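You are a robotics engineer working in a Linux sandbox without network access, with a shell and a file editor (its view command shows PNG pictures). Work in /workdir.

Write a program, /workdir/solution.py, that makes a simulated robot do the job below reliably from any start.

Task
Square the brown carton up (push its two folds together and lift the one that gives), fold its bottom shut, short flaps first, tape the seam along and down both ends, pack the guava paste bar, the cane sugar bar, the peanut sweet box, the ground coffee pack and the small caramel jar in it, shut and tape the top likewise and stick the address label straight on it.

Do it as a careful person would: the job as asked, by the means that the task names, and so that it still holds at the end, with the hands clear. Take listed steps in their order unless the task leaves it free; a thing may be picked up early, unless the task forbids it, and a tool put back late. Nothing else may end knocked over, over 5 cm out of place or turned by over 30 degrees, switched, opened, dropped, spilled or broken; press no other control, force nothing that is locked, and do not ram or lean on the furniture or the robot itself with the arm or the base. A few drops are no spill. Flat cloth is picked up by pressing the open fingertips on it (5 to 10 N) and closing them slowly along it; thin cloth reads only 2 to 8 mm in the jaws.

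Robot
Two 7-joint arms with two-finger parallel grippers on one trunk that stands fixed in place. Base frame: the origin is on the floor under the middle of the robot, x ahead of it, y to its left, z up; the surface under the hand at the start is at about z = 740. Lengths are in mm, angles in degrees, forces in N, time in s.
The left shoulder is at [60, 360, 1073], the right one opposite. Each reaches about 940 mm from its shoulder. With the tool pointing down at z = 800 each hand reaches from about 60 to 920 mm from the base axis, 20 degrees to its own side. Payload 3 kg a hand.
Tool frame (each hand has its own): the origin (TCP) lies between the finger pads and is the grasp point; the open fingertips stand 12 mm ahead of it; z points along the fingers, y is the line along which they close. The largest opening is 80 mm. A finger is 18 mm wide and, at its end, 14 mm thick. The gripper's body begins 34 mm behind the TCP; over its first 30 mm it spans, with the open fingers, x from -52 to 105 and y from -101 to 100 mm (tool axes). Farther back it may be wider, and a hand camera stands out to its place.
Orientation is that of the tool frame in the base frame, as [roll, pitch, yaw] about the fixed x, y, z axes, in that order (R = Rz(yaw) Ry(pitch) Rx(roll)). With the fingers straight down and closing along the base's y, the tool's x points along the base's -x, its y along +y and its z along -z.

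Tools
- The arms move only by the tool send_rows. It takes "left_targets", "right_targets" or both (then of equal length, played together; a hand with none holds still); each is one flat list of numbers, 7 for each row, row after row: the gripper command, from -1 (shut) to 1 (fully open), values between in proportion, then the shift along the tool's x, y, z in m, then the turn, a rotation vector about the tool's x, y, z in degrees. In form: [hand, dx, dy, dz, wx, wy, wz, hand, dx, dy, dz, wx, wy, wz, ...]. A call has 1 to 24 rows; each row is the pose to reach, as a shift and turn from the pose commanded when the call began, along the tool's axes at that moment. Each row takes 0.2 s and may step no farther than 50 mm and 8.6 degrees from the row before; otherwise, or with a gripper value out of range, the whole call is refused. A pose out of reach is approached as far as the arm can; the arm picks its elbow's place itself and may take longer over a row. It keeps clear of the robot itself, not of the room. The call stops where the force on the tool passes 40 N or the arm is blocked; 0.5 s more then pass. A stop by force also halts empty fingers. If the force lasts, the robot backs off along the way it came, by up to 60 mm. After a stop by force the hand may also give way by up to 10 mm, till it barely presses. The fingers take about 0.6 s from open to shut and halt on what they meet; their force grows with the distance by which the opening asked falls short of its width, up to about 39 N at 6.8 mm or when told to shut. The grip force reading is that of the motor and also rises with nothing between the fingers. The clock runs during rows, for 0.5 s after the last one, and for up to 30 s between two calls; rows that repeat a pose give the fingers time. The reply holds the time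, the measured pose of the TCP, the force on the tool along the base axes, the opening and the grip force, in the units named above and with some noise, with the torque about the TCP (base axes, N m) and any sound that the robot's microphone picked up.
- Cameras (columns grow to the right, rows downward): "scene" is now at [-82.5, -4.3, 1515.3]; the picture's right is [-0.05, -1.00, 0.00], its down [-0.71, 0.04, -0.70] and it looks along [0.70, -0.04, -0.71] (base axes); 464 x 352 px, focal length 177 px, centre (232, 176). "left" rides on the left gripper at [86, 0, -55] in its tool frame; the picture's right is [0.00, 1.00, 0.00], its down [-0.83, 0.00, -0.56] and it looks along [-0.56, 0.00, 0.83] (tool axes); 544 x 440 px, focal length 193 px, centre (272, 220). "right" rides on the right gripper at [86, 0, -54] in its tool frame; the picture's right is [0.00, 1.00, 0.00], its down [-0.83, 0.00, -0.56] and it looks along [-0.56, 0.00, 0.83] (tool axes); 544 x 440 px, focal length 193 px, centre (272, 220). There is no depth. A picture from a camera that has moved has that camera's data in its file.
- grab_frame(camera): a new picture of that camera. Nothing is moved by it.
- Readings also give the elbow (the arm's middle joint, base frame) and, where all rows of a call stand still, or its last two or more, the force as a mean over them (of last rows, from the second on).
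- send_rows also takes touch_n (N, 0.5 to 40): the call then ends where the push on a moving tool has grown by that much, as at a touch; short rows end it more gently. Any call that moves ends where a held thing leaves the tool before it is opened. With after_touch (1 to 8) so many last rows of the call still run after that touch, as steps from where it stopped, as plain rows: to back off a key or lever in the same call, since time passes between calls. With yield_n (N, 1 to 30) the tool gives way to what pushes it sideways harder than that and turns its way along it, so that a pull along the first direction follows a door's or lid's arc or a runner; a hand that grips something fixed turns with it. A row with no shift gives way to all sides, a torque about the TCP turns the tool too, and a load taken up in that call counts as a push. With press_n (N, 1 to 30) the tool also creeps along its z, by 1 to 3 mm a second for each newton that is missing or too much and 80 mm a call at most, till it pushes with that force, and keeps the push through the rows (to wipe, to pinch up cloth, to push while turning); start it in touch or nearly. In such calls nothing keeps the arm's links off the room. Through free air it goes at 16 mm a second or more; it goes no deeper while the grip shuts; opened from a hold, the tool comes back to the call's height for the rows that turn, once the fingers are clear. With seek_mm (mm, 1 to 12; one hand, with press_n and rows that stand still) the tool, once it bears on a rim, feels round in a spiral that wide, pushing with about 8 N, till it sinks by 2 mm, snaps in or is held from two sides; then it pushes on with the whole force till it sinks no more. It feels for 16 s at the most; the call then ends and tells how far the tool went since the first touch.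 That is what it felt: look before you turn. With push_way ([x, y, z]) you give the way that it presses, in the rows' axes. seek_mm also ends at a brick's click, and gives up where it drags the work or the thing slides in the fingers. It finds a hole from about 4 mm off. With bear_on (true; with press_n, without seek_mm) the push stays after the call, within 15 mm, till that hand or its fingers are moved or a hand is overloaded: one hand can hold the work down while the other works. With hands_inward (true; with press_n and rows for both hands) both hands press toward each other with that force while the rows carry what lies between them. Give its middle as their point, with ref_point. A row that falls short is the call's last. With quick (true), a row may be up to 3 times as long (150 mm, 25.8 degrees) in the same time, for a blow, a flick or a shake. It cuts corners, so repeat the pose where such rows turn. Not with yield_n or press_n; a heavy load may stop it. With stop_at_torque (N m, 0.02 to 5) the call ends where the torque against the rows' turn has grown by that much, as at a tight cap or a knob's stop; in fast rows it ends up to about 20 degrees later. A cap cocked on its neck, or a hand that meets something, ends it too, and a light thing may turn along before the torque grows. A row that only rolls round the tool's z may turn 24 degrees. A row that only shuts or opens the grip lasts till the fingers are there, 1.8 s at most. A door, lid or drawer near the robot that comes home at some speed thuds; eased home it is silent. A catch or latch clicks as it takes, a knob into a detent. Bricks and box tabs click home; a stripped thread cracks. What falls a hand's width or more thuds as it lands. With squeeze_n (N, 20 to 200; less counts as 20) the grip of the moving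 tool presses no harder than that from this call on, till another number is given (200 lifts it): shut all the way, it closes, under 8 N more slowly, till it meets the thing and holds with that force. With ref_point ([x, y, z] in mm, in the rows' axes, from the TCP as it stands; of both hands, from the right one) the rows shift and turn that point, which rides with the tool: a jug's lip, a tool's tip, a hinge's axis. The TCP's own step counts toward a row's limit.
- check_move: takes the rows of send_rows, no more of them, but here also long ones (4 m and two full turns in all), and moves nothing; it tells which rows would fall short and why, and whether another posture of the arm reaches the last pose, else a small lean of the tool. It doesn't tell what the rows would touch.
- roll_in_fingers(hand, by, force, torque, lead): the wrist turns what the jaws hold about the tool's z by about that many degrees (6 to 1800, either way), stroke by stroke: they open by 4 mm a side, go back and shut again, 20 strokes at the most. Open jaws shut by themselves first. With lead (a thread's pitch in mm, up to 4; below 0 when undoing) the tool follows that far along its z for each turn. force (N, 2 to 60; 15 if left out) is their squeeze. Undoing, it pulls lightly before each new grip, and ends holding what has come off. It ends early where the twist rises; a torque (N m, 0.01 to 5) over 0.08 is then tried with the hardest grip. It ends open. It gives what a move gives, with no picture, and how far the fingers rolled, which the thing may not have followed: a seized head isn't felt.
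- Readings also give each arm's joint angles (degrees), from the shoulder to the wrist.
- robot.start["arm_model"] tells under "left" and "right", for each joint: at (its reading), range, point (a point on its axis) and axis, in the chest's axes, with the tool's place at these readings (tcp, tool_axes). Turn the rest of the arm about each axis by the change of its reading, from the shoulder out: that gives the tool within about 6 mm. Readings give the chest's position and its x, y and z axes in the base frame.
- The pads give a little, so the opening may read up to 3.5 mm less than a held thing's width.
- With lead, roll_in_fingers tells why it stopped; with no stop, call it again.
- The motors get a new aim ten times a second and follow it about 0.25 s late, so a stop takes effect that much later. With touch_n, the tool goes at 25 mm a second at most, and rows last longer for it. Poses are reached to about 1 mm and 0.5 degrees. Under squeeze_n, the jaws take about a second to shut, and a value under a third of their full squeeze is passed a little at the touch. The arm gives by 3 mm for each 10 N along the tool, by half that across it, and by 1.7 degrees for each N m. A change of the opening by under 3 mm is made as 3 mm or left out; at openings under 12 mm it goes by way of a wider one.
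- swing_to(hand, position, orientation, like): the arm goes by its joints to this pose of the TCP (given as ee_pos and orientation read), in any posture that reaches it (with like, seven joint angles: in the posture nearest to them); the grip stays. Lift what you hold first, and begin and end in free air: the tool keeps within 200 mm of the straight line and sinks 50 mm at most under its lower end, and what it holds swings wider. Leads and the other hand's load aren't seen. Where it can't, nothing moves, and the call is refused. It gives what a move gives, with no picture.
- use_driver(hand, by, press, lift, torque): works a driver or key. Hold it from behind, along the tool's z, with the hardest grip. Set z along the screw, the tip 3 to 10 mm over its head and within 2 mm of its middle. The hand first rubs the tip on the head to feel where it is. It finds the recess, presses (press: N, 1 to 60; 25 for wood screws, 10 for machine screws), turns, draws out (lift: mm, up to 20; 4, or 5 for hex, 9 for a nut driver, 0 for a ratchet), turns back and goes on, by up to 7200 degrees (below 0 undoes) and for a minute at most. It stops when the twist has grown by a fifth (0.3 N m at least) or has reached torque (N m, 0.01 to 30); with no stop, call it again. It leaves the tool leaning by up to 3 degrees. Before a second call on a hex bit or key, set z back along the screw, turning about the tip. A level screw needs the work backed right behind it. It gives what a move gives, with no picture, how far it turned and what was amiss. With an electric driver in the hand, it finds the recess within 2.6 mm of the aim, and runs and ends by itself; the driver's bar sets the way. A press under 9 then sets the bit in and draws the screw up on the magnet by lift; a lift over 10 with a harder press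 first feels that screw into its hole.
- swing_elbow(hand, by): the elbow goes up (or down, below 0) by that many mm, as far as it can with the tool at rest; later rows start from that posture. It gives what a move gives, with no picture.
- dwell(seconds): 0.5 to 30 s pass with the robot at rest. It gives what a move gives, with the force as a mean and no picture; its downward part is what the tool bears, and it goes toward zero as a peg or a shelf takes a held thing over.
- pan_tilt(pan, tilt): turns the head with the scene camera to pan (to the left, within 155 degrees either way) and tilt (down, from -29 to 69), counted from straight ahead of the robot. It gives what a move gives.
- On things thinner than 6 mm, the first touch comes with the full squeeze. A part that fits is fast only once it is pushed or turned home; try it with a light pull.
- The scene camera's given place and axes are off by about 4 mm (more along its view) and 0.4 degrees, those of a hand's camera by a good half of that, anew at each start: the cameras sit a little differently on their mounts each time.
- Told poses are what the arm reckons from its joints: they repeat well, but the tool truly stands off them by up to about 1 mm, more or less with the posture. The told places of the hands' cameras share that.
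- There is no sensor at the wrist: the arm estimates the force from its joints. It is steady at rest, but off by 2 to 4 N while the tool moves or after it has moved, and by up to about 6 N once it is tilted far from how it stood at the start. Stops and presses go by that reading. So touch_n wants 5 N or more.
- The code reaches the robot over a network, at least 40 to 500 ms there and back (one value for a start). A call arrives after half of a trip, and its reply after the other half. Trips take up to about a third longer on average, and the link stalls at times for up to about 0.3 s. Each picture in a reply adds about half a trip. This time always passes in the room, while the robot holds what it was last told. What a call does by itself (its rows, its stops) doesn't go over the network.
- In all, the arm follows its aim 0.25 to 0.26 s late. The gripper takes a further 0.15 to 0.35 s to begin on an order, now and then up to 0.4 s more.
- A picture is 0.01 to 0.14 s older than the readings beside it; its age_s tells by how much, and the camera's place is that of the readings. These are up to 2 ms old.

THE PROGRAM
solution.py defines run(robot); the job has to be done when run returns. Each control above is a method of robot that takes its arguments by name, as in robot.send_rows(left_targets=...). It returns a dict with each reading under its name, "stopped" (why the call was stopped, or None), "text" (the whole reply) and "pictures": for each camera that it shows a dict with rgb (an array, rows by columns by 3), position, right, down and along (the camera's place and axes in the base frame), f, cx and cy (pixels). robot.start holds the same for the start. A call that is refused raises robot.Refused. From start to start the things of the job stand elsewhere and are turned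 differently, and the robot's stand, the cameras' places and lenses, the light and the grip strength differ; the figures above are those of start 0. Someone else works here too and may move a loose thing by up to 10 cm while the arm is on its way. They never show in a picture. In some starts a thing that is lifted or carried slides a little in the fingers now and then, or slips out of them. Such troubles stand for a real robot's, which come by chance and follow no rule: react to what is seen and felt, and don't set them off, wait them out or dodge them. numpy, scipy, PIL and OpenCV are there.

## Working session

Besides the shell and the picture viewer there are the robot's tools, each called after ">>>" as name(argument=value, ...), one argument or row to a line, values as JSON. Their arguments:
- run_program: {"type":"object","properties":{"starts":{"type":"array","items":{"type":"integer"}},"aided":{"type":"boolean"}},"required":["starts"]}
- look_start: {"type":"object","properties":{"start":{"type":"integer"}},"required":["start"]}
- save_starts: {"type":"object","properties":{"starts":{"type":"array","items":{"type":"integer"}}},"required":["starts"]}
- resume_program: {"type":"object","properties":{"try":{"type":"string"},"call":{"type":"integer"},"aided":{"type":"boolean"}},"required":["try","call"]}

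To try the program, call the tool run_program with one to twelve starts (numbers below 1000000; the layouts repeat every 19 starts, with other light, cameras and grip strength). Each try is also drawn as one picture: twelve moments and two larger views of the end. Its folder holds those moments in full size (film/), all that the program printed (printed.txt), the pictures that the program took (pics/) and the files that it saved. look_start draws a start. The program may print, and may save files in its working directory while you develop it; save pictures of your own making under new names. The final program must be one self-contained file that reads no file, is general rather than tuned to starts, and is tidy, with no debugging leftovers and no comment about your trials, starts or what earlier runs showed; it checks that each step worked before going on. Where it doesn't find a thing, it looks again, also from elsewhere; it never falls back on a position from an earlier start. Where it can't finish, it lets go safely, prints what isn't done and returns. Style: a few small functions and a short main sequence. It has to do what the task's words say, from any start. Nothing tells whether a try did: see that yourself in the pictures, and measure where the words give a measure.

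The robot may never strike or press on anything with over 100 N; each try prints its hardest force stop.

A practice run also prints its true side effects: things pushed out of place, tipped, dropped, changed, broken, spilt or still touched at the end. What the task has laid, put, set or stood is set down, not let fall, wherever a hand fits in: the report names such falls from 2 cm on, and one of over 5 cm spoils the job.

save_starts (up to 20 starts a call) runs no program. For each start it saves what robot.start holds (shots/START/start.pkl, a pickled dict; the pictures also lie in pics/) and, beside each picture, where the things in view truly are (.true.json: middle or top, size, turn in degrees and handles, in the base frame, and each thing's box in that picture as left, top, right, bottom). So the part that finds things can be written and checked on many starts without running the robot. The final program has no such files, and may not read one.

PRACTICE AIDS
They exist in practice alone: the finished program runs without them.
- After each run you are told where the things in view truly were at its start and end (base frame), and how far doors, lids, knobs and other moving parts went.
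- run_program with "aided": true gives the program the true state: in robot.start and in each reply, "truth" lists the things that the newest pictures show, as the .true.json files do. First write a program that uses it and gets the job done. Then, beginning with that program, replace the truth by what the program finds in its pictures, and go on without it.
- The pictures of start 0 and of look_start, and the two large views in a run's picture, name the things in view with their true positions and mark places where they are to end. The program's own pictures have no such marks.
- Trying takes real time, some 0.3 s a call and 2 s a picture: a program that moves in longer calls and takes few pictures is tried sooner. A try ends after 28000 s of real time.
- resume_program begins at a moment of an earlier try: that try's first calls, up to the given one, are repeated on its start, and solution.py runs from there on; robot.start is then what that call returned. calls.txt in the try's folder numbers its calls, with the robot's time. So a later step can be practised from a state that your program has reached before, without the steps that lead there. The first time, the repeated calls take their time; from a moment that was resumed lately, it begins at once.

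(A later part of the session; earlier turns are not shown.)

```bash
cd /workdir/dev; cat p/d_bench.py p/e_square.py p/f_flaps.py
```

```text
# ---------------------------------------------------------------- finding things

# Where to look from (y toward the hand's own side), and how far to tilt the hand.
LOOKOUTS = ((620, 330, 1100, 0), (700, 480, 1060, 0), (800, 260, 1100, 12), (560, 100, 1200, 0))


def fit_thing(view, name, guess):
    return fit([view], name, guess, x=8, y=8, yaw=0 if name == JAR else 6)


def spot(view, name, hidden):
    """The thing as it lies in a view, or None."""
    yaws = {JAR: [0], LABEL: range(-60, 61, 10), GUN: range(-180, 180, 10)}.get(name, range(-90, 90, 10))
    found = [(1.15, None)]
    for doubt, form in zip((0, 0.12), FORMS[name]):
        tried = []
        for _ in range(3):
            guess, score = search(view, name, form, yaws, hidden + tried, view.picture["position"][0] + 440)
            thing, share = fit_thing(view, name, guess)
            if score + share > 1.45:
                return thing
            found.append((score + share - doubt if score > 0.35 and share > 0.65 else 0, thing))
            tried += guess.blocks()
    return max(found, key=lambda result: result[0])[1]


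def lifted(way, height=960):
    """A way point above a grasp, high enough to clear the flaps and near enough to be reached."""
    (x, y, z), R, *_ = way
    return vec(min(x, 800), y, max(z, height)), R


def grasp_ways(way):
    """From high above to the grasp, and up again."""
    p, R, _ = way
    return [(p - 130 * R[:, 2] + 90 * Z, R), (p - 130 * R[:, 2], R), (p, R), (p + 40 * Z, R), lifted(way)]


class Bench(Arms):
    """The arms, with what their cameras have found on the table."""

    def __init__(self, robot):
        super().__init__(robot)
        self.things, self.carton, self.gun_place, self.taken = {}, None, None, None

    def view(self, hand):
        return View(self.robot.grab_frame(camera=hand)["pictures"][hand])

    def lookouts(self, *hands):
        """Views of the table from one place after another."""
        for x, y, z, tilt in LOOKOUTS:
            for hand in hands:
                place = vec(x, SIDES[hand] * max(y, 200 * (len(hands) - 1)), z)
                if np.linalg.norm(self.aim[hand][0] - place) > 5:
                    self.swing(hand, place, down(-X, -tilt))
            yield [self.view(hand) for hand in hands]

    def obstacles(self, *but):
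        return [b for name, thing in self.things.items() if name not in but for b in thing.body()]

    def find(self, *names):
        """Look for things that lie on one side of the table."""
        missing = list(names)
        for (view,) in self.lookouts("left" if names[0] in GOODS else "right"):
            for name in list(missing):
                thing = spot(view, name, self.carton.blocks() + self.obstacles(*missing))
                if thing:
                    self.things[name] = thing
                    missing.remove(name)
            if not missing:
                return
        raise Failed("not to be seen: " + ", ".join(missing))

    def around(self, name):
        return self.obstacles(name) + self.carton.blocks()

    def grasp_room(self, hand, way, obstacles):
        """The room that the hand has at a grasp, or the arm's joints where that is less."""
        p, R, opening = way
        free = room([(p - back * R[:, 2], R, opening) for back in (0, 60, 130)], [*obstacles, TABLE_TOP])
        return free - 50 if free < -10 else min(free, 2 * self.linkage[hand].posture(grasp_ways(way))[1] - 10)

    def approach(self, hand, name, grasp, like=None):
        """Hover before a thing, seeing that it still lies there. Gives the way point that grasps it."""
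        for _ in range(4):
            before = self.things[name]
            way = grasp(before)
            high, hover, *_ = grasp_ways(way)
            self.swing(hand, *high, like or self.linkage[hand].posture(grasp_ways(way))[0])
            self.move(**{hand: (*hover, way[2])})
            self.things[name], share = fit_thing(self.view(hand), name, before)
            if share < 0.72:
                self.shift(hand, 90 * Z)
                self.find(name)
            elif before.distance(self.things[name]) < 12:
                return grasp(self.things[name])
        raise Failed(f"the {name} does not stay in its place")

    def take(self, hand, way, width, leeway=4):
        """Move in, shut the fingers and see that something of that width is between them."""
        p, R, opening = way
        self.move(**{hand: (p - 40 * R[:, 2], R, opening)})
        require(not self.move(**{hand: way}, step=5, touch_n=14), "something is in the way of the fingers")
        self.grip(hand, 0)
        require(abs(self.width(hand) + 1 - width) < leeway, "the fingers have missed")
        self.taken, self.fallen = way, False

    def find_flat_carton(self):
        for views in self.lookouts(*SIDES):
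            guess = max((search(view, "card", Form(bar(272, 412, 12)), range(-30, 31, 10)) for view in views),
                        key=lambda result: result[1])[0]
            self.carton, share = fit(views, "card", Carton(guess.x, guess.y, guess.yaw, "lying", 2), x=16, y=16, yaw=6)
            if share > 0.9:
                return self.carton
        raise Failed("the carton is not to be seen")

    def measure_carton(self, turns=(), **expected):
        """Look at the carton from both sides, allowing that it has turned or that a flap has stayed behind."""
        carton = replace(self.carton, **expected)
        guesses = [carton, *(replace(carton, yaw=carton.yaw + angle) for angle in turns),
                   *(replace(carton, **{flap: getattr(self.carton, flap)}) for flap in expected
                     if expected[flap] * getattr(self.carton, flap) < -100)]
        bends = {} if carton.stance == "lying" else dict(near=16, far=16, left=16, right=16)
        for height in (1190, 1250):
            for hand, side in SIDES.items():
                self.swing(hand, vec(600, carton.y + 220 * side, height), down(side * Y, -22))
            seen, share = fit([self.view(hand) for hand in SIDES], "card", *guesses, x=12, y=12, yaw=6, corner=8, **bends)
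            if share > 0.88:
                self.carton = seen
                return seen
        raise Failed("the carton does not look as it should")


# ---------------------------------------------------------------- squaring the carton

def astride(carton, fold, corner):
    """The right hand over the lying tube's upper right edge: one finger on its side, one above its top.

    fold tells how far to the left of the carton's middle the fold on the table lies.
    """
    (c, s), lean = cs(corner), np.interp(corner, (40, 60), (-0.04, 0.12))
    R = frame(lean * carton.w - 0.36 * carton.u - Z, -heading(carton.yaw + 40))
    lower = 80 * R[2, 1]
    tip = carton.at(15, fold - 242 - 170 * c + lower * min(c / s, lean), max(4 + 170 * s - lower, 4))
    return tip - R @ (-9, -40, 12), R, 80


def at_folds(carton, corner, apart=0):
    """Both hands' fingers against the lying carton's folds while it opens to that corner angle.

    A steep wall meets the left hand's body instead of its fingers. The hand draws back
    for that at first; once the wall is too steep to wedge it, the carton slides instead.
    """
    def overhang(angle):
        return max(9, 54 - 55 / np.tan(np.radians(angle)))

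    left = 120 + 85 * cs(carton.corner)[0] + overhang(np.clip(corner + 3, carton.corner, max(68, carton.corner)))
    fold = left - overhang(corner) + 5 * (corner > carton.corner)
    return dict(left=(carton.at(0, left + apart, 13.5), down(carton.w), 50),
                right=astride(carton, fold - apart, corner))


def above_by(ways, height):
    return {hand: raised(way, height) for hand, way in ways.items()}


def in_turn(*ways):
    """Way points for both hands, one after another, as a list for each hand."""
    return {hand: [way[hand] for way in ways] for hand in ways[0]}


def flat_clearance(carton, obstacles):
    """How far the flat carton, and the hands that open it, keep from obstacles."""
    sheet = block(carton.at(0, 0, 6), (WALL + 2 * FLAP, 2 * (END + SIDE), 12))
    hands = [*at_folds(carton, 2, 12).values(), at_folds(carton, 92, 12)["left"]]
    return min(room(hands, obstacles), gap(skin(sheet, 20), obstacles))


def flat_spot(obstacles):
    options = [Carton(586, y, 0, "lying", 2) for y in nearest_first(-90, -130, 130)]
    return roomiest(options, lambda option: flat_clearance(option, obstacles), 12)


def slide_flat(bench):
    """Slide the flat carton under the fingertips to its spot."""
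    def fingertips(carton):
        return {hand: (carton.at(-30, 120 * side, 22.5 - 0.75 * side), down(-carton.u), 60)
                for hand, side in SIDES.items()}

    goal = flat_spot(bench.obstacles())
    for _ in range(4):
        carton = bench.find_flat_carton()
        if np.hypot(carton.x - goal.x, carton.y - goal.y) < 8 and abs(carton.yaw) < 3:
            return
        bench.move(**in_turn(above_by(fingertips(carton), 140), above_by(fingertips(carton), 12)))
        bench.move(**fingertips(carton), step=4)
        bench.move(**fingertips(goal), step=15, swivel=2)
        bench.move(**above_by(fingertips(goal), 150))
    raise Failed("the flat carton does not follow the fingers")


def open_out(bench):
    """Push the folds together and lift the one that gives until the side walls stand upright."""
    carton, corner = bench.carton, bench.carton.corner
    start = at_folds(carton, corner, 12)
    for hand, (p, R, _) in start.items():
        bench.swing(hand, p + 160 * Z, R)
    bench.move(**above_by(start, 30))
    bench.move(**start, step=8)
    bench.move(**at_folds(carton, corner), step=4)
    if corner < 25:
        bench.press("right", np.interp(corner, (10, 25), (27, 18)), carton.w)
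    for higher, force in ((5, 27), (9, 27), (16, 27), (25, 25), (34, 20)):
        if higher > corner + 1:
            rise = 170 * (cs(higher)[1] - cs(corner)[1])
            bench.rub("right", rise * Z, force, carton.w, step=rise / 6)
            corner = higher
    miss = bench.aim["right"][0] - at_folds(carton, corner + 0.1)["right"][0]

    def on_arc(angle):
        ways = at_folds(carton, angle)
        p, R, opening = ways["right"]
        return dict(ways, right=(p + miss * np.interp(angle, (72, 92), (1, 0)), R, opening))

    bench.move(**in_turn(*(on_arc(angle) for angle in (*steps(2, 70, 2.6), *steps(71.3, 92, 1.3)) if angle > corner + 1)))
    bench.press("right", 18, -Z, bear_on=True)
    require(bench.pose("right")[0][2] > TABLE + 168, "the carton has not opened")


def overbend(bench):
    """Bend the upright tube past square as far as it goes, since the creases spring back."""
    carton = bench.carton
    upright = bench.pose("right")[0]
    fold = (upright - astride(carton, 0, 90)[0]) @ carton.w
    bench.shift("left", 16 * carton.w + 16 * Z, step=6)
    bench.move(left=[raised(bench.aim["left"], 200), (carton.at(0, fold + 200, 300),)])
    for first, last, force in ((90, 110, 17), (110, 132, 12)):
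        arc = np.array([astride(carton, fold, corner)[0] for corner in steps(first, last, 2)])
        bench.move(right=[(p,) for p in bench.aim["right"][0] + arc[1:] - arc[0]], **bench.pushing("right", force, -Z))
    bench.press("right", 20, -Z, rows=10)
    there = bench.pose("right")[0]
    bent = 90 + np.degrees(np.arccos(min(1, 1 + (there - upright)[2] / 170)))
    fold = (there - astride(carton, 0, bent)[0]) @ carton.w
    bench.move(right=[raised(astride(carton, fold, corner), 6) for corner in steps(bent, 66, 4)])
    bench.shift("right", 160 * Z)
    bench.carton = replace(carton, y=carton.at(0, fold - 145, 0)[1], corner=72)


def square_up(bench):
    if bench.carton.corner > 2:
        bench.measure_carton()
    if bench.carton.corner < 8:
        slide_flat(bench)
    bench.carton = replace(bench.carton, corner=max(bench.carton.corner, 2.5))
    open_out(bench)
    overbend(bench)
    require(bench.measure_carton().corner > 55, "the carton has sprung back")


def work_spot(bench):
    """The standing carton, turned so that both arms get at its ends and placed clear of the gun."""
    y = max(-25, gun_stand(bench, bench.obstacles(GUN)).at(GRIP, 0, 0)[1] + 262)
    return dict(x=626, y=y, yaw=np.interp(y, (-30, 70), (-45, -39)))


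def stand_up(bench):
    """Take the lying tube by its upper bottom flap and stand it with that end up."""
    carton = bench.carton
    goal = Carton(**work_spot(bench), stance="bottom up", corner=carton.corner)
    p, R = carton.at(-121, -SIDE * cs(carton.corner)[0], 175), frame(carton.u, -carton.w)
    bench.park("left")
    bench.move(right=[(p + 170 * Z, down(-carton.u), 40), (p - 36 * carton.u + 120 * Z, R),
                      (p - 36 * carton.u,), (p,)])
    bench.grip("right", 0)
    require(bench.width("right") > 1.2, "the flap is not between the fingers")
    bench.shift("right", 170 * Z, step=25)
    hanging = goal.at(0, 0, 158) - goal.across
    bench.move(right=[(hanging + 60 * Y, down(-Y)), (hanging, down(-goal.u))])
    bench.move(right=(goal.at(0, 0, FLAP - 10) - goal.across,), step=10)
    bench.grip("right", 28)
    bench.shift("right", 120 * Z)
    bench.carton = goal
    bench.measure_carton()


# ---------------------------------------------------------------- the flaps

def on_flap(carton, hand, kind, angle, lean=0.0, radius=66.0, face=1):
    """Fingertips on the outer (1) or inner (-1) face of the long or short flap on that hand's side."""
    if kind == "long":
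        out, hinge = SIDES[hand] * carton.w, carton.at(0, 0, 0) + SIDES[hand] * carton.across
    else:
        out, hinge = -SIDES[hand] * carton.u, carton.at(-SIDES[hand] * END, 0, -CARD)
    (c, s), R = cs(angle), down(out, -lean)
    normal = face * (c * out + s * Z)
    return hinge + radius * (c * Z - s * out) + (2 + 9 * abs(normal @ R[:, 0])) * normal - 12 * R[:, 2], R, 50


def spread(bench, kind):
    """Bend a pair of upright flaps outward so far that they stay there."""
    carton = bench.carton
    skew = 0.1 * (kind == "long")  # the left hand's camera needs more room

    def inside(angle):
        lean = np.interp(angle, (-40, 0), (0, 12))
        return {hand: on_flap(carton, hand, kind, angle * (1 + skew * side), lean, face=-1)
                for hand, side in SIDES.items()}

    first = 10 + np.clip(max((carton.left, carton.right) if kind == "long" else (carton.near, carton.far)), 2, 12)
    for hand, (p, R, _) in inside(first).items():
        bench.swing(hand, p + vec(0, 60 * SIDES[hand], 130), R)
    bench.move(**in_turn(above_by(inside(first), 70), *map(inside, steps(first, -102, 6))))
    clear = {hand: (p + vec(-40, 0, 125),) for hand, (p, _, _) in inside(-40).items()}
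    bench.move(**in_turn(*map(inside, (-80, -60, -40)), clear))


def fold_short_flaps(bench):
    """Fold both short flaps in together, past shut, since they spring back half of the way."""
    carton = bench.carton

    def outside(angle):
        lean, radius = np.interp(angle, (0, 60, 105, 135), (0, 12, 15, 2)), np.interp(angle, (0, 90, 135), (68, 58, 50))
        return {hand: on_flap(carton, hand, "short", angle, lean, radius) for hand in SIDES}

    first = min(carton.near, carton.far, 0) - 14
    reach = END + 26 + FLAP * cs(first + 104)[0]
    for hand, (p, R, _) in outside(first).items():
        beside = vec(*carton.at(-SIDES[hand] * reach, 0, 0)[:2], p[2])
        bench.swing(hand, beside + 125 * Z, R)
        bench.move(**{hand: (beside, R, 50)})
    bench.move(**in_turn(*map(outside, steps(first, 105, 5))))
    bench.move(**in_turn(*map(outside, steps(109, 127, 4))), touch_n=12)
    bench.move(**in_turn(*map(outside, range(105, 40, -10)), above_by(outside(45), 60)))
    bench.move(left=(carton.at(-120, 100, 170),), right=(carton.at(120, -150, 170),))


def fold_long_flaps(bench):
    """Hold the short flaps flat with the left fingertips and fold the long flaps over them."""
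    carton = bench.carton

    def outside(hand, angle):
        lean, radius = np.interp(angle, (-60, 0, 60), (10, 25, 38)), np.interp(angle, (-60, -20, 10, 60), (66, 74, 74, 52))
        return on_flap(carton, hand, "long", angle, lean, radius)

    def fold(hand):
        beside = carton.at(0, 190 * SIDES[hand], 20)
        bench.move(**{hand: [(beside + 110 * Z, *outside(hand, -70)[1:]), (beside,)]})
        for first, last in ((-70, 16), (22, 52), (58, 93)):
            require(np.linalg.norm(bench.force(hand)) < 20, "a long flap jams")
            bench.move(**{**bench.aim, hand: [outside(hand, angle) for angle in steps(first, last, 5)]})

    bench.swing("left", carton.at(0, 100, 170), down(carton.w, -8))
    bench.swing("right", carton.at(0, -190, 170), outside("right", -70)[1])
    bench.move(left=[(carton.at(0, 64, 130), None, 80), (carton.at(0, 64, 65),)])
    bench.move(left=(carton.at(0, 64, 5),), step=8)
    fold("right")
    bench.move(left=[(carton.at(0, 64, 70),), (carton.at(0, 100, 130),)])
    fold("left")
    bench.move(**{hand: [*(outside(hand, angle) for angle in range(80, 10, -10)),
                         (carton.at(-30, 130 * side, 170), down(side * carton.w))] for hand, side in SIDES.items()})


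def spread_long_flaps(bench):
    spread(bench, "long")
    carton = bench.measure_carton(left=-50, right=-50)
    require(max(carton.left, carton.right) < -30, "the long flaps do not stay spread")


def spread_short_flaps(bench):
    spread(bench, "short")
    carton = bench.measure_carton(near=-50, far=-50)
    require(max(carton.near, carton.far) < -30, "the short flaps do not stay spread")


def shut_short_flaps(bench):
    if bench.carton.stance == "upright":
        bench.measure_carton()
    fold_short_flaps(bench)
    carton = bench.measure_carton(near=64, far=64)
    require(min(carton.near, carton.far) > 40, "the short flaps do not stay in")


def shut_long_flaps(bench):
    fold_long_flaps(bench)
    carton = bench.measure_carton(near=75, far=75, left=45, right=45)
    require(min(carton.left, carton.right) > 25, "the long flaps do not stay in")
```

```bash
cd /workdir/dev; cat p/g_tape.py p/h_flip.py
```

```text
# ---------------------------------------------------------------- the tape

GRIP, NOSE = 50.0, 233.0
GUN_TO_TOOL = down(X, 26)


def gun_grasp(gun):
    """So pitched that the handle's end rests against the hand and the gun cannot swivel."""
    return gun.at(GRIP, 0, 29), turn(Z, gun.yaw) @ GUN_TO_TOOL, 40


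def gun_stand(bench, obstacles, form=GUN_ON_PLATE):
    """The gun by its place, moved and turned just as far as the hand and the arm need to take it."""
    gun = bench.gun_place or bench.things[GUN]
    options = [replace(gun, x=gun.x + dx, y=gun.y + dy, yaw=gun.yaw - turned, form=form)
               for dx, dy, turned in product((0, 40, -40), (0, *range(10, 60, 5), *range(-120, 121, 20)), (0, 12))]

    def clearance(option):
        return min(bench.grasp_room("right", gun_grasp(option), obstacles),
                   gap(np.vstack([skin(b, 30) for b in option.body()]), obstacles) + 6)

    return roomiest(sorted(options, key=gun.distance), clearance, 6)


def hold_gun(bench, grasp, leeway=4):
    bench.take("right", bench.approach("right", GUN, grasp), 22, leeway)
    bench.gun_place = bench.gun_place or bench.things[GUN]


def shift_gun(bench, goal):
    """Take the gun's handle from above in any way that there is room for, and bring the gun to a goal."""
    def grasp(gun, roll, along, twist, pitch):
        height = gun.form.coloured[0].middle[2] + 16 - (pitch + abs(roll)) / 3
        return gun.at(along, 0, height), down(heading(gun.yaw + twist), pitch, roll), 40 + abs(roll) / 2

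    def clearance(style):
        return min(bench.grasp_room("right", way, bench.around(GUN)) for way in (grasp(gun, *style), grasp(goal, 0, *style[1:])))

    gun = bench.things[GUN]
    grips = (GRIP, 20, -20) if gun.form is GUN_ON_PLATE else (38, 10)
    styles = list(product((0, 15, -15, 28, -28), grips, (0, 180), (0, 20, -15, 35)))
    style = roomiest(styles, clearance, 4)
    if room([grasp(gun, *style)], bench.carton.blocks()) < 2:
        aside = work_spot(bench)
        shift_carton(bench, aside["x"], aside["y"] + 110, aside["yaw"])
        bench.measure_carton()
        style = roomiest(styles, clearance, 4)
    hold_gun(bench, lambda gun: grasp(gun, *style), 4 + abs(style[0]) / 2)
    p, R, _ = grasp(goal, 0, *style[1:])
    if style[0] or goal.distance(bench.things[GUN]) > 70 or cs(goal.yaw - bench.things[GUN].yaw)[0] < 0.9:
        bench.shift("right", 110 * Z, step=12)
        bench.carry("right", p + 110 * Z, R)
        bench.lower("right", p)
    else:
        bench.move(right=(p + Z, R), step=8, swivel=2)
    bench.grip("right", 40)
    bench.shift("right", 150 * Z)
    bench.things[GUN] = goal


def turn_gun_over(bench):
    """Lift the upset gun by its handle's end until it hangs, and lay it down on its other side."""
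    def grasp(gun, twist, pitch):
        return gun.at(-40, 0, 24), down(heading(gun.yaw + twist), pitch), 40

    def clearance(style):
        return bench.grasp_room("right", grasp(bench.things[GUN], *style), bench.around(GUN))

    styles = list(product((0, 180), (0, 20, -10)))
    if max(map(clearance, styles)) < 2:
        shift_gun(bench, gun_stand(bench, bench.around(GUN), GUN_UPSET))
    twist, pitch = roomiest(styles, clearance, 6)
    hold_gun(bench, lambda gun: grasp(gun, twist, pitch))
    p, ahead, stand = bench.aim["right"][0], heading(bench.things[GUN].yaw), gun_stand(bench, bench.around(GUN))
    bench.move(right=[(p + 200 * (1 - c) * ahead + 300 * s * Z,) for c, s in map(cs, range(10, 81, 10))], step=20)
    camera = -heading(stand.yaw + twist)
    bench.carry("right", stand.at(110, 0, 340), down(camera))
    bench.move(right=[(stand.at(280 - 320 * s, 0, 287 * c + 29 * s + 2), down(camera, -48 * c * cs(twist)[0]))
                      for c, s in map(cs, range(0, 91, 6))], step=15, swivel=4)
    bench.grip("right", 40)
    bench.shift("right", 150 * Z)


def find_gun(bench):
    bench.find(GUN)
    if bench.things[GUN].form is GUN_UPSET:
        turn_gun_over(bench)
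        bench.find(GUN)
    require(bench.things[GUN].form is GUN_ON_PLATE, "the gun lies upside down")
    return bench.things[GUN]


def lay_out_for_taping(bench):
    """See that gun and carton lie where both arms can work."""
    gun, stand = find_gun(bench), gun_stand(bench, bench.obstacles(GUN))
    if gun.distance(stand) > 80 or bench.grasp_room("right", gun_grasp(gun), bench.around(GUN)) < 5:
        shift_gun(bench, gun_stand(bench, bench.around(GUN)))
    carton, spot = bench.carton, work_spot(bench)
    if np.hypot(carton.x - spot["x"], (carton.y - spot["y"]) / 2) > 18 or abs(carton.yaw - spot["yaw"]) > 5:
        shift_carton(bench, **spot)
        bench.measure_carton()


def take_gun(bench):
    hold_gun(bench, gun_grasp)
    bench.shift("right", 30 * Z, step=8)
    bench.move(right=lifted(bench.aim["right"], 1068))


def put_gun_down(bench, gun):
    p, R, _ = gun_grasp(gun)
    bench.move(right=[(vec(*p[:2], bench.carton.at(0, 0, 70)[2]), R), (p + 30 * Z,)])
    bench.move(right=(p - Z,), step=6)
    bench.grip("right", 40)
    bench.shift("right", 230 * Z)
    bench.things[GUN] = gun


def hold_down(bench, u, w, R, height):
    """Keep the long flaps, and the carton with them, down with the left fingertips."""
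    carton = bench.carton
    bench.move(left=[(carton.at(u, 150, height + 45), R, 80), (carton.at(u, w, height + 45),), (carton.at(u, w, height),)])
    bench.move(left=(carton.at(u, w, 20),), step=8)
    bench.press("left", 28, -Z, rows=10, bear_on=True)


def release(bench):
    bench.shift("left", 36 * Z, step=6)
    bench.move(left=(bench.carton.at(-70, 170, 120),))


class Roller:
    """Leads the gun's roller to places (u, z, slant). At slant 0 the gun points down, at 90 back along the seam."""

    def __init__(self, bench):
        self.bench, self.carton, self.offset = bench, bench.carton, vec(NOSE - GRIP, -31, 0)

    def way(self, u, z, slant):
        c, s = cs(slant)
        gun = frame(-self.carton.w, -s * self.carton.u - c * Z)
        return self.carton.at(u, 0, z) - gun @ self.offset, gun @ GUN_TO_TOOL, 0

    def place(self):
        p, R = self.bench.pose("right")
        return p + R @ GUN_TO_TOOL.T @ self.offset - self.carton.at(0, 0, 0)

    def go(self, *places, step=6, **options):
        return self.bench.move(right=[self.way(*place) for place in places], step=step, **options)

    def feel_wall(self, *place):
        require(self.go(place, step=4, touch_n=5), "the roller finds no wall")
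        return self.place() @ self.carton.u

    def feel_top(self):
        """Set the roller down on the top, which tells how much farther than thought it stands from the hand."""
        self.bench.press("right", 10, -Z, rows=7)
        farther = self.place()[2] - 15.5
        self.offset[0] += farther
        return farther

    def along_top(self, u):
        self.bench.rub("right", (self.way(u, 0, -4)[0] - self.bench.aim["right"][0]) * (1, 1, 0), 10, -Z, step=7)
        require(self.bench.width("right") < 25, "the roller has caught")


def tape_far_end(bench, roller):
    """Roll up the far wall and hop onto the top. Gives where the roller meets that wall."""
    carton = bench.carton
    low = max(-46, TABLE + 64 - RIMS[carton.stance])
    p, R, _ = roller.way(175, low, 60)
    bench.move(right=(vec(780, carton.y - 260, 1130), roller.way(0, 0, 0)[1]))
    bench.swing("right", vec(*p[:2], 1050), R, [5 + carton.yaw, 62, 55, 70, 35, 45, -35])
    hold_down(bench, -70, 0, down(-carton.u, -10), 75)
    roller.go((175, low, 60), (168, low, 60), step=20)
    bench.sounds.clear()
    wall = roller.feel_wall(118, low, 60)
    roller.go(*[(wall - 5.5, low, 60)] * 2, (wall - 5.5, -18, 65), (wall - 5.5, 1, 68))
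    require("rip" in bench.sounds, "the tape has not taken hold")
    roller.go((wall + 2, 2, 68), (wall + 1, 15, 50), (wall - 7, 26, 25), step=12)
    bench.elbow("right", 1110)
    roller.go((wall - 15, 26, 10), step=12)
    bench.elbow("right", 1110)
    roller.go((54 + 0.4 * wall, 26, -4), (54 + 0.4 * wall, 22, -4), step=12)
    return wall - cs(60)[1] * roller.feel_top()


def tape_seam(bench, roller, wall):
    """Roll along the seam. Half way, the left hand gives way and holds the carton at its side instead."""
    carton = bench.carton
    roller.along_top(25)
    release(bench)
    hold_down(bench, -30, 68, down(carton.w, -47), 35)
    roller.along_top(wall + 19)


def tape_near_end(bench, roller, wall):
    """Hop round the edge, roll down the near wall and tip the blade into the tape."""
    carton = bench.carton
    roller.go((wall + 15, 19, -4), (wall - 1, 17, -35), (wall - 9, 6, -58), (wall - 9, -3, -80), step=12)
    roller.go(*[(wall + 9, -3, -80)] * 3, (wall + 9, -41, -80), step=4)
    bench.sounds.clear()
    roller.go((wall + 5, -41, -55), (wall + 4, -41, -43))
    for depth in range(7, 24, 4):
        if "snap" not in bench.sounds:
            roller.go((wall + depth, -41, -43))
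    roller.go((wall - 15, -41, -55))
    bench.move(right=[roller.way(wall - 20, 50, -70), (carton.at(-130, -130, 100), turn(Z, carton.yaw) @ GUN_TO_TOOL)])
    release(bench)


def taped(views, carton, u, z):
    """The share of these places along the seam that some view shows in a deeper colour than the card beside them."""
    points = np.array([[carton.at(*place) for place in np.broadcast(u, w, z)] for w in (-10, 10, -48, 48)])
    depths = [view.sample(view.tints[..., 0] + view.tints[..., 1], points) for view in views]
    return np.any([depth[:2].min(0) > depth[2:].max(0) + 0.1 for depth in depths], axis=0).mean()


def check_tape(bench):
    """Look from all four sides, since the tape's gloss hides it from some."""
    carton = bench.measure_carton(near=90, far=90, left=90, right=90)
    views = [bench.view(hand) for hand in SIDES]
    for hand, side in SIDES.items():
        bench.swing(hand, carton.at(-side * 130, 0, 100), down(-side * carton.u, -5))
        views.append(bench.view(hand))
        require(taped(views[-1:], carton, -side * (END + 2), steps(-14, -34, 2)) > 0.8, "an end is not taped")
    require(taped(views, carton, steps(-108, 108, 6), 3) > 0.94, "the seam is not taped")


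def tape_shut(bench):
    lay_out_for_taping(bench)
    bench.swing("left", bench.carton.at(-70, 150, 170), down(-bench.carton.u, -10))
    take_gun(bench)
    roller = Roller(bench)
    wall = tape_far_end(bench, roller) - 2 * END - 27
    tape_seam(bench, roller, wall)
    tape_near_end(bench, roller, wall)
    stand = gun_stand(bench, bench.around(GUN))
    try:
        put_gun_down(bench, stand)
    except Slipped:
        let_go(bench)
        attempt(bench, "pick the gun up", partial(return_gun, goal=stand))
    check_tape(bench)


def return_gun(bench, goal=None):
    """Bring the gun back to its place if it has strayed or fallen."""
    gun, goal = find_gun(bench), goal or bench.gun_place
    if bench.fallen or goal.distance(gun) > 15 or cs(goal.yaw - gun.yaw)[0] < 0.96:
        shift_gun(bench, goal)


# ---------------------------------------------------------------- turning the carton over

def round_corners(x, y, z, yaw, apart):
    """Both hands' open fingers round two opposite upright edges of the carton."""
    def way(side):
        out = -side * heading(yaw - 45)
        return vec(x, y, z) + side * turn(Z, yaw) @ vec(-120, 88.5, 0) + (apart - 16) * out, down(out), 50 + 12 * (apart > 10)
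    return {hand: way(side) for hand, side in SIDES.items()}


def on_end_walls(x, y, z, roll_, apart):
    """Both hands' fingertips on the end walls of the carton, which lies along y and is rolled about it."""
    c, s = cs(np.interp(roll_, (0, 180), (8, -8)))

    def way(out):
        R = turn(Y, roll_) @ frame(-c * out - s * Z, s * out - c * Z)
        return vec(x, y, z) + (123.6 + 9 * abs(s) + apart) * out - 12 * R[:, 2], R, 80
    return {hand: way(side * Y) for hand, side in SIDES.items()}


def carry_between(bench, hold, places, squeeze):
    """Close in on the carton with both hands, take it through the places and let go."""
    bench.move(**hold(*places[0], 18))
    bench.move(**hold(*places[0], 5), step=8)
    bench.move(**hold(*places[0], -squeeze), step=2.5)
    for start, end in zip(places, places[1:]):
        bench.move(**in_turn(*(hold(*place, -squeeze) for place in np.linspace(start, end, 7)[1:])), step=20, swivel=6)
    bench.move(**hold(*places[-1], 18), step=6)
    bench.move(**hold(*places[-1][:2], 1030, places[-1][3], 18))


def shift_carton(bench, x, y, yaw):
    """Slide the carton, its upper flaps folded in, along the table."""
    carton, z = bench.carton, RIMS[bench.carton.stance] - 10
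    for hand, (p, R, _) in round_corners(carton.x, carton.y, 1030, carton.yaw, 18).items():
        bench.swing(hand, p, R)
    bench.move(**round_corners(carton.x, carton.y, z + 73, carton.yaw, 18))
    carry_between(bench, round_corners, [(carton.x, carton.y, z, carton.yaw), (x, y, z, yaw)], 1)
    bench.carton = replace(carton, x=x, y=y, yaw=yaw)


def turn_over(bench):
    carton = bench.carton

    def clearance(spot):
        hands = [*on_end_walls(*spot, 848, 0, 25).values(), *on_end_walls(*spot, 821, 180, 18).values()]
        footprint = block((*spot, TABLE + 10), (2 * SIDE, 2 * END + 30, 20))
        return min(room(hands, bench.obstacles()), gap(skin(footprint), bench.obstacles()))

    x, y = roomiest([(x, y) for y in nearest_first(carton.y, -130, 130, 10) for x in (630, 612)], clearance, 5)
    shift_carton(bench, x, y, -90)
    bench.move(**on_end_walls(x, y, 1020, 0, 25))
    carry_between(bench, on_end_walls, [(x, y, z, roll_) for z, roll_ in (
        (848, 0), (950, 0), (950, 90), (950, 180), (840, 180), (821, 180))], 6)
    bench.carton = Carton(x, y, -90, "upright")
    bench.measure_carton()


def move_to_work_spot(bench):
    """Lead the open carton by its right long flap."""
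    carton, goal = bench.carton, replace(bench.carton, **work_spot(bench))

    def pinch(share, height):
        there = replace(carton, **{name: np.interp(share, (0, 1), (getattr(carton, name), getattr(goal, name)))
                                   for name in ("x", "y", "yaw")})
        return there.at(0, -SIDE, height), down(there.u)

    bench.park("left")
    bench.swing("right", *pinch(0, 190))
    bench.move(right=[(*pinch(0, 135), 40), pinch(0, 65)])
    bench.grip("right", 0)
    bench.move(right=[pinch(share, 67) for share in np.linspace(0, 1, 9)], step=12)
    bench.grip("right", 40)
    bench.move(right=pinch(1, 190))
    bench.carton = goal
    carton = bench.measure_carton()
    require(np.hypot(carton.x - goal.x, carton.y - goal.y) < 15, "the carton has not come along")
```

```bash
cd /workdir/dev; cat p/i_pack.py p/j_label.py p/k_main.py; cat dbg.py; cat bld.py
```

```text
# ---------------------------------------------------------------- packing

# The flattest bars lie at the ends, where the short flaps dip in as they are folded.
Slot = namedtuple("Slot", "u w z pitches roll facing")
SLOTS = {GUAVA: Slot(64, -14, -52, (10,), -28, 1), CANE: Slot(-64, -14, -54, (10,), 28, 1),
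         PEANUT: Slot(0, 27, -66, (31,), 0, 1), COFFEE: Slot(0, 27, -28, (26, 18, 38), 0, 1),
         JAR: Slot(0, -51, -41, (31,), 0, -1)}
ANY_STYLE = [(twist + half, pitch, roll) for roll in (0, 10, -10, 20, -20) for twist in (0, 15, -15, 30, -30)
             for pitch in (26, 10, 38) for half in (0, 180)]


def goods_grasp(name, thing, twist, pitch, roll=0):
    _, width, height = GOODS[name]
    opening = min(80, width + (28 if twist % 180 and name != JAR else 20))
    return thing.at(0, 0, height - (pitch > 12) * 4), down(heading(thing.yaw + twist), pitch, roll), opening


def best_grasp(bench, name, thing, styles):
    """The twist, pitch and roll with which to take a thing, and the room that this leaves."""
    def clearance(style):
        return bench.grasp_room("left", goods_grasp(name, thing, *style), bench.around(name))

    style = roomiest(styles, clearance, 4)
    return style, clearance(style)


def packing_styles(name):
    return [(twist, pitch) for pitch in SLOTS[name].pitches for twist in range(0, 360, 20 if name == JAR else 180)]


def lift_goods(bench, name, style):
    bench.take("left", bench.approach("left", name, lambda thing: goods_grasp(name, thing, *style)), GOODS[name][1])
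    bench.shift("left", 40 * Z, step=12)


def set_down(bench, name, p):
    bench.move(left=(p + 60 * Z,))
    bench.lower("left", p)
    require(bench.pose("left")[0][2] < p[2] + 10, "something is under it")
    bench.grip("left", GOODS[name][1] + 10)
    bench.shift("left", 200 * Z)


def work_clearance(bench):
    """A function that tells how far blocks keep from where the carton is going to be worked on."""
    area = skin(block((610, work_spot(bench)["y"] + 140, TABLE), (280, 200, 10)), 20)
    if bench.carton.stance != "lying":
        return partial(gap, area)
    flat = flat_spot(bench.obstacles(*GOODS))
    return lambda blocks: min(gap(area, blocks), flat_clearance(flat, blocks) - 9)


def bring_into_the_open(bench, name, neighbours_too=True):
    """Take a thing in whatever way it can be taken, and put it where the hand has room."""
    thing, from_work = bench.things[name], work_clearance(bench)
    style, free = best_grasp(bench, name, thing, ANY_STYLE)
    others = [other for other in GOODS if other != name and other in bench.things]
    if free < 0 and others and neighbours_too:
        bring_into_the_open(bench, min(others, key=lambda other: thing.distance(bench.things[other])), False)
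        style, _ = best_grasp(bench, name, thing, ANY_STYLE)

    def clearance(spot):
        body, = replace(spot, form=Form(bar(*GOODS[name]))).blocks()
        free = min(gap(skin(body), bench.obstacles(name)) - 15, from_work([body]) - 10)
        if free < 0:
            return free - 50
        return min(free, *(best_grasp(bench, name, spot, [(0, pitch)])[1] for pitch in (style[1], SLOTS[name].pitches[0])))

    edge = left_edge(*next(bench.lookouts("left")))
    spots = [replace(thing, x=x, y=y, yaw=yaw)
             for x, y, yaw in product(range(600, 790, 30), np.arange(250, edge - 85, 30), (0, 90))]
    spot = roomiest(sorted(spots, key=thing.distance), clearance, 12)
    lift_goods(bench, name, style)
    p, R, _ = goods_grasp(name, spot, 0, style[1])
    bench.shift("left", 50 * Z)
    bench.carry("left", p + 90 * Z, R)
    set_down(bench, name, p)
    bench.find(name)


def make_room(bench):
    from_work = work_clearance(bench)
    for name in sorted(GOODS, key=lambda name: -bench.things[name].y):
        if from_work(bench.things[name].body()) < 0:
            bring_into_the_open(bench, name)


def pack(bench, name):
    carton, slot = bench.measure_carton(), SLOTS[name]
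    bench.find(name)
    if best_grasp(bench, name, bench.things[name], packing_styles(name))[1] < 1:
        bring_into_the_open(bench, name)
    style, _ = best_grasp(bench, name, bench.things[name], packing_styles(name))
    lift_goods(bench, name, style)
    p, R = carton.at(slot.u, slot.w, slot.z), down(slot.facing * carton.w, style[1], slot.facing * slot.roll)
    bench.move(left=lifted(bench.aim["left"]))
    bench.swing("left", vec(640, carton.y + 280, 1000), down(Y, style[1]))
    bench.move(left=(vec(*p[:2], 990), R))
    set_down(bench, name, p)
    del bench.things[name]
# ---------------------------------------------------------------- the label

BESIDE_SEAM = -42.0


def along_label(way, slope, aside):
    """Pointing along a level direction and down by slope, one finger above the other, the wrist swung aside."""
    c, s = cs(slope)
    return frame(c * way - s * Z, np.cross(Z, way)) @ turn(Y, aside)


def take_label(bench):
    """Pinch the end that overhangs the feeder and peel the label off. Gives how far the wrist is aside."""
    bench.park("left")
    bench.find(LABEL)
    label = bench.things[LABEL]
    aside = np.interp(label.yaw - bearing(label.at(0, 0, 0) - SHOULDERS["right"]), (-10, 46), (48, 16))
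    p, R, opening = bench.approach("right", LABEL, lambda label: (
        label.at(-49, 0, 86), along_label(heading(label.yaw), 40, aside), 30), [-25, 20, 0, 115, 80, 55, -14])
    back = -37 * heading(bench.things[LABEL].yaw)
    bench.move(right=[(p + back + 60 * Z, R), (p + back,)])
    bench.move(right=(p,), step=8)
    bench.grip("right", 0)
    bench.shift("right", 27 * Z, step=6)
    bench.move(right=[(p + 0.2 * back + 77 * Z,), (p + back + 140 * Z,)], step=9)
    bench.shift("right", 100 * Z)
    return aside


def lay_label(bench, aside):
    """Touch down the label's free end, lay it about that end and draw the fingers out."""
    carton = bench.carton
    R = along_label(carton.u, 55, aside)

    def held(u, z):
        return carton.at(u, BESIDE_SEAM, z), R

    bench.swing("right", vec(640, -300, 1080), down(-Y))
    bench.swing("right", *held(4, 200), [-5, 17, 38, 120, -100, 22, -120])
    bench.move(right=held(4, 109), step=10)
    bench.move(right=[held(7, 99), held(-21, 79), held(-36, 55), held(-41, 40)], step=5)
    bench.move(right=held(-41, 26), step=2, touch_n=6)
    bench.grip("right", 16)
    bench.move(right=[held(-63, 28), held(-93, 40)], step=3)
    bench.move(right=held(-123, 148), step=10)


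def label_on_top(bench):
    """The label as the right hand sees it lying on the carton, or None."""
    x, y, z = bench.carton.at(0, BESIDE_SEAM, 2)
    guess = Thing(x, y, bench.carton.yaw, Form([PAPER._replace(middle=(z - TABLE) * Z)]))
    label, share = fit_thing(bench.view("right"), LABEL, guess)
    return label if share > 0.85 else None


def place_label(bench):
    aside = take_label(bench)
    for _ in range(3):
        lay_label(bench, aside)
        if label_on_top(bench):
            return
        bench.grip("right", 0)  # its glue keeps it on the lower finger
    raise Failed("the label is not on the carton")


def press_label_on(bench):
    """Dab it all over, since rubbing would drag the carton along."""
    carton = bench.carton
    R = down(-carton.u)
    bench.swing("right", carton.at(48, BESIDE_SEAM, 140), R)
    for opening, first in ((10, 47), (44, -47)):
        for u in np.linspace(first, -first, 6):
            bench.move(right=[(carton.at(u, BESIDE_SEAM, 24), R, opening)] * 2)
            bench.press("right", 8, -Z, rows=7)
            bench.shift("right", 12 * Z)
    bench.shift("right", 120 * Z)
    label = label_on_top(bench)
    require(label and abs(label.yaw - carton.yaw) < 6, "the label does not lie straight on the carton")


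# ---------------------------------------------------------------- the job

def survey(bench):
    bench.park()
    bench.find_flat_carton()
    bench.find(GUN, LABEL)
    bench.find(*GOODS)


def let_go(bench):
    """Put what a hand still holds back where it was taken, and bring both hands up and away."""
    for hand in ("right", "left"):
        p, R = bench.pose(hand)
        bench.aim[hand] = (p, R, bench.aim[hand][2])
        holds = bench.aim[hand][2] == 0 and bench.width(hand) > 15
        if not holds:
            bench.grip(hand, max(bench.aim[hand][2], 30))
        bench.withdraw(hand)
        if holds:
            p, R, opening = bench.taken
            bench.carry(hand, vec(*p[:2], 1080), R)
            bench.move(**{hand: (p + 30 * Z,)})
            bench.lower(hand, p)
            bench.grip(hand, opening)
            bench.shift(hand, 230 * Z)
        bench.park(hand)


def attempt(bench, title, step):
    """Do a step, and after trouble look at the carton afresh and do it again. True once it is done."""
    for tries in range(8):
        try:
            if tries:
                let_go(bench)
                if bench.carton and bench.carton.stance != "lying":
                    bench.measure_carton(turns=(-25, 25, -50, 50))
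            step(bench)
            return True
        except (Failed, bench.robot.Refused) as trouble:
            print(f"Trouble at '{title}': {trouble}")
    return False


STEPS = [("find the things", survey), ("make room", make_room),
         ("square the carton up", square_up), ("stand it bottom up", stand_up),
         ("spread the long bottom flaps", spread_long_flaps), ("fold the short bottom flaps", shut_short_flaps),
         ("fold the long bottom flaps", shut_long_flaps), ("tape the bottom", tape_shut),
         ("turn the carton over", turn_over), ("set it straight", move_to_work_spot),
         ("spread the long top flaps", spread_long_flaps), ("spread the short top flaps", spread_short_flaps),
         *((f"pack the {name}", partial(pack, name=name)) for name in SLOTS),
         ("fold the short top flaps", shut_short_flaps), ("fold the long top flaps", shut_long_flaps),
         ("tape the top", tape_shut), ("lay the label on it", place_label), ("press the label on", press_label_on),
         ("put the gun back", return_gun), ("clear the hands", Bench.park)]


def run(robot):
    bench = Bench(robot)
    for number, (title, step) in enumerate(STEPS):
        if not attempt(bench, title, step):
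            print("Not done: " + "; ".join(title for title, _ in STEPS[number:-1]))
            attempt(bench, "let go", let_go)
            return




# ================================================================ dev only
import time, traceback, pickle, json
np.set_printoptions(precision=0, suppress=True, linewidth=200)
_log = open('log.txt', 'w'); _truth = {}; _n = [0]
def log(*a): print(*a, file=_log, flush=True)
def _i(v): return '[' + ' '.join('%d' % round(x) for x in v) + ']'
def _note(r):
    for t in r.get('truth', []): _truth[t['name']] = t
def _angles():
    o = []
    for n, t in sorted(_truth.items()):
        if 'now' in t and 'back wall' not in n and 'right wall' not in n and abs(t['now']) > .6: o.append(''.join(w[0] for w in n.split()[2:]) + '=%d' % round(t['now']))
    return ' '.join(o)
_call = Arms.call
def call(self, tool, hands, **a):
    who = [f.name for f in traceback.extract_stack()[:-1] if f.name not in ('go','_run_code','_run_module_as_main','run_path','_run_module_code','call','play','move','shift','<genexpr>','run','<module>','wrapped','attempt')][-2:]
    try: return _call(self, tool, hands, **a)
    finally:
        l = self.last; _note(l)
        extra = [x[:170] for x in l['text'].split('\n') if any(w in x for w in ('stopped in', 'out of reach', 'leant', 'heard'))]
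        log(f"  {_n[0]} t{l['t']:.0f} {'>'.join(who)}", *[f"{h[0]}{_i(l[h+'_ee_pos'])} F{_i(l[h+'_force'])} w{l[h+'_width']:.1f}" + (f" q{_i(l[h+'_joint angles'])}" if tool != 'send_rows' else '') for h in hands or ['right']], *extra)
        if TRACE and any(w in TRACE for w in who):
            _note(self.robot.grab_frame(camera='scene')); t=_truth.get('brown carton inside'); w=_truth.get('brown carton back wall'); c=self.carton; loc=lambda p: _i(turn(Z,-c.yaw)@(vec(*p)-c.at(0,0,0))); log('      TR', loc(t['top']), loc(w['centre']), t['yaw'], 'tilt', t.get('tilt'), _angles())
Arms.call = call
_views = []
def view(self, hand):
    r = self.robot.grab_frame(camera=hand); _note(r); v = View(r['pictures'][hand]); v.n = _n[0]; v.hand = hand; return v
Bench.view = view
_fit = fit
def fit(views, colour, thing, *more, **strides):
    t0 = time.time(); out, share = _fit(views, colour, thing, *more, **strides); ims = []
    for v in views:
        im = np.ascontiguousarray(v.picture['rgb'][..., ::-1]).copy()
        m = outline(im.shape[:2], [v.project(corners(b)) for b in out.blocks()])
        cv2.drawContours(im, cv2.findContours(m, cv2.RETR_LIST, cv2.CHAIN_APPROX_NONE)[0], -1, (0, 255, 0), 1); ims.append(im[:330])
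    if colour == 'card': pickle.dump(([{k: x for k, x in v.picture.items()} for v in views], thing.__dict__, out.__dict__, {k: t for k, t in _truth.items() if 'carton' in k}), open(f'fit{views[0].n:03d}.pkl', 'wb'))
    if colour == "card": cv2.imwrite(f'fit{views[0].n:03d}_{colour[:5]}.jpg', np.hstack(ims))
    if colour == 'card':
        msg = f"{out.stance} {out.x:.0f} {out.y:.0f} {out.yaw:.1f} c{out.corner:.0f} flaps {_i((out.near, out.far, out.left, out.right))}"
        t = _truth.get('brown carton inside'); w = _truth.get('brown carton back wall')
        if t: msg += f" | true in {_i(t['top'])} yaw {t['yaw']} bw {_i(w['centre']) if w else ''} {_angles()}"
    else:
        msg = f"{out.x:.0f} {out.y:.0f} {out.yaw:.0f}"
        t = next((t for n, t in _truth.items() if colour in n and 'goal' not in n), None)
        if t:
            c = t['handles'][0] if colour == GUN else t['centre']; per = 360 if colour == GUN else 180
            dy = (out.yaw - t['yaw'] - 90 * (colour == LABEL) + per / 2) % per - per / 2
            msg += f" | err {out.x - c[0]:.1f} {out.y - c[1]:.1f} {dy * (colour != JAR):.1f} tilt {t['tilt']}"
    log(f"FIT {views[0].n} {colour[:8]} {share:.2f} {msg}")
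    return out, share
Bench.fit = None
_begun = set()
_plain = [(t, s) for t, s in STEPS]
def _wrap(i, title, step):
    def wrapped(bench):
        log(f"STEP {i} {title} n={_n[0]} t={bench.last['t']:.0f}")
        pickle.dump((_n[0], {k: (t.x, t.y, t.yaw) for k, t in bench.things.items()}, bench.carton and bench.carton.__dict__, bench.gun_place and (bench.gun_place.x, bench.gun_place.y, bench.gun_place.yaw)), open(f'state{i}.pkl' if i not in _begun else f'state{i}_{_n[0]}.pkl', 'wb')); _begun.add(i)
        try: return step(bench)
        except Exception as e:
            log('FAIL', i, title, type(e).__name__, str(e)[:200], '@', '>'.join(f.name for f in traceback.extract_tb(e.__traceback__)[1:]))
            for c in ('scene', 'left', 'right'): _note(bench.robot.grab_frame(camera=c))
            log('   ', _angles()); raise
    return wrapped
STEPS = [(t, _wrap(i, t, s)) for i, (t, s) in enumerate(_plain)][FIRST:LAST]
_init = Bench.__init__
def init(self, robot):
    class Counted:
        start, Refused = {**MODEL, **robot.start}, robot.Refused
        def __getattr__(_, name):
            def f(**a):
                _n[0] += 1; return getattr(robot, name)(**a)
            return f
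    _init(self, Counted())
    if STATE:
        _n[0], things, carton, gun = STATE
        self.things = {k: Thing(*v, FORMS[k][0]) for k, v in things.items()}
        self.carton = carton and Carton(**carton); self.gun_place = gun and Thing(*gun, FORMS[GUN][0])
Bench.__init__ = init
_run = run
def run(robot):
    try: _run(robot)
    except (Failed, robot.Refused) as e: print('ended:', str(e)[:100])
def _tell(cls, name):
    f = getattr(cls, name)
    def g(self, *a):
        v = f(self, *a); log(f'FELT {name} {v:.1f}'); return v
    setattr(cls, name, g)
_tell(Roller, 'feel_wall'); _tell(Roller, 'feel_top')
_taped = taped
def taped(*a):
    v = _taped(*a); log(f'FELT taped {v:.2f}'); return v
_print = print
def print(*a, **k):
    if k: _print(*a, **k)
    elif str(a[0]).startswith('Not done'): _print(str(a[0])[:50])
    else: log('PRINT', *a)
_approach = Bench.approach
def approach(self, hand, name, grasp, like=None):
    way = _approach(self, hand, name, grasp, like); log(f'FELT room {name[:6]} {room([way], self.around(name)):.0f}'); return way
Bench.approach = approach
#!/usr/bin/env python3
# bld.py            -> final program;  bld.py dev [last] [run first]  -> with logging, steps first..last
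import os,sys,glob,pickle,py_compile
src=''.join(open(f).read().rstrip('\n')+'\n\n\n' for f in sorted(glob.glob('/workdir/dev/p/*.py'))).rstrip('\n')+'\n'
a=sys.argv[1:]
if a:
    last=int(a[1]) if len(a)>1 else 99; first=0; state=None
    if len(a)>2:
        first=int(a[3]); d=(glob.glob('/workdir/runs/'+a[2].replace('_','_start')) if '_' in a[2] else glob.glob(f'/workdir/runs/{a[2]}_*'))[0]; state=pickle.load(open(f'{d}/state{first}.pkl','rb')); print('resume',d.split('/')[-1],'call',state[0])
    S=pickle.load(open('/workdir/shots/0/start.pkl','rb')); M={k:S[k] for k in ('arm_model','chest position')}
    src+=f'\nTRACE={os.environ.get("TRACE","").split()!r}\nMODEL={M!r}\nFIRST,LAST,STATE={first},{last+1},{state!r}\n'+open('/workdir/dev/dbg.py').read()
open('/workdir/solution.py','w').write(src); py_compile.compile('/workdir/solution.py',doraise=True); print('built',src.count('\n'),'lines')
```

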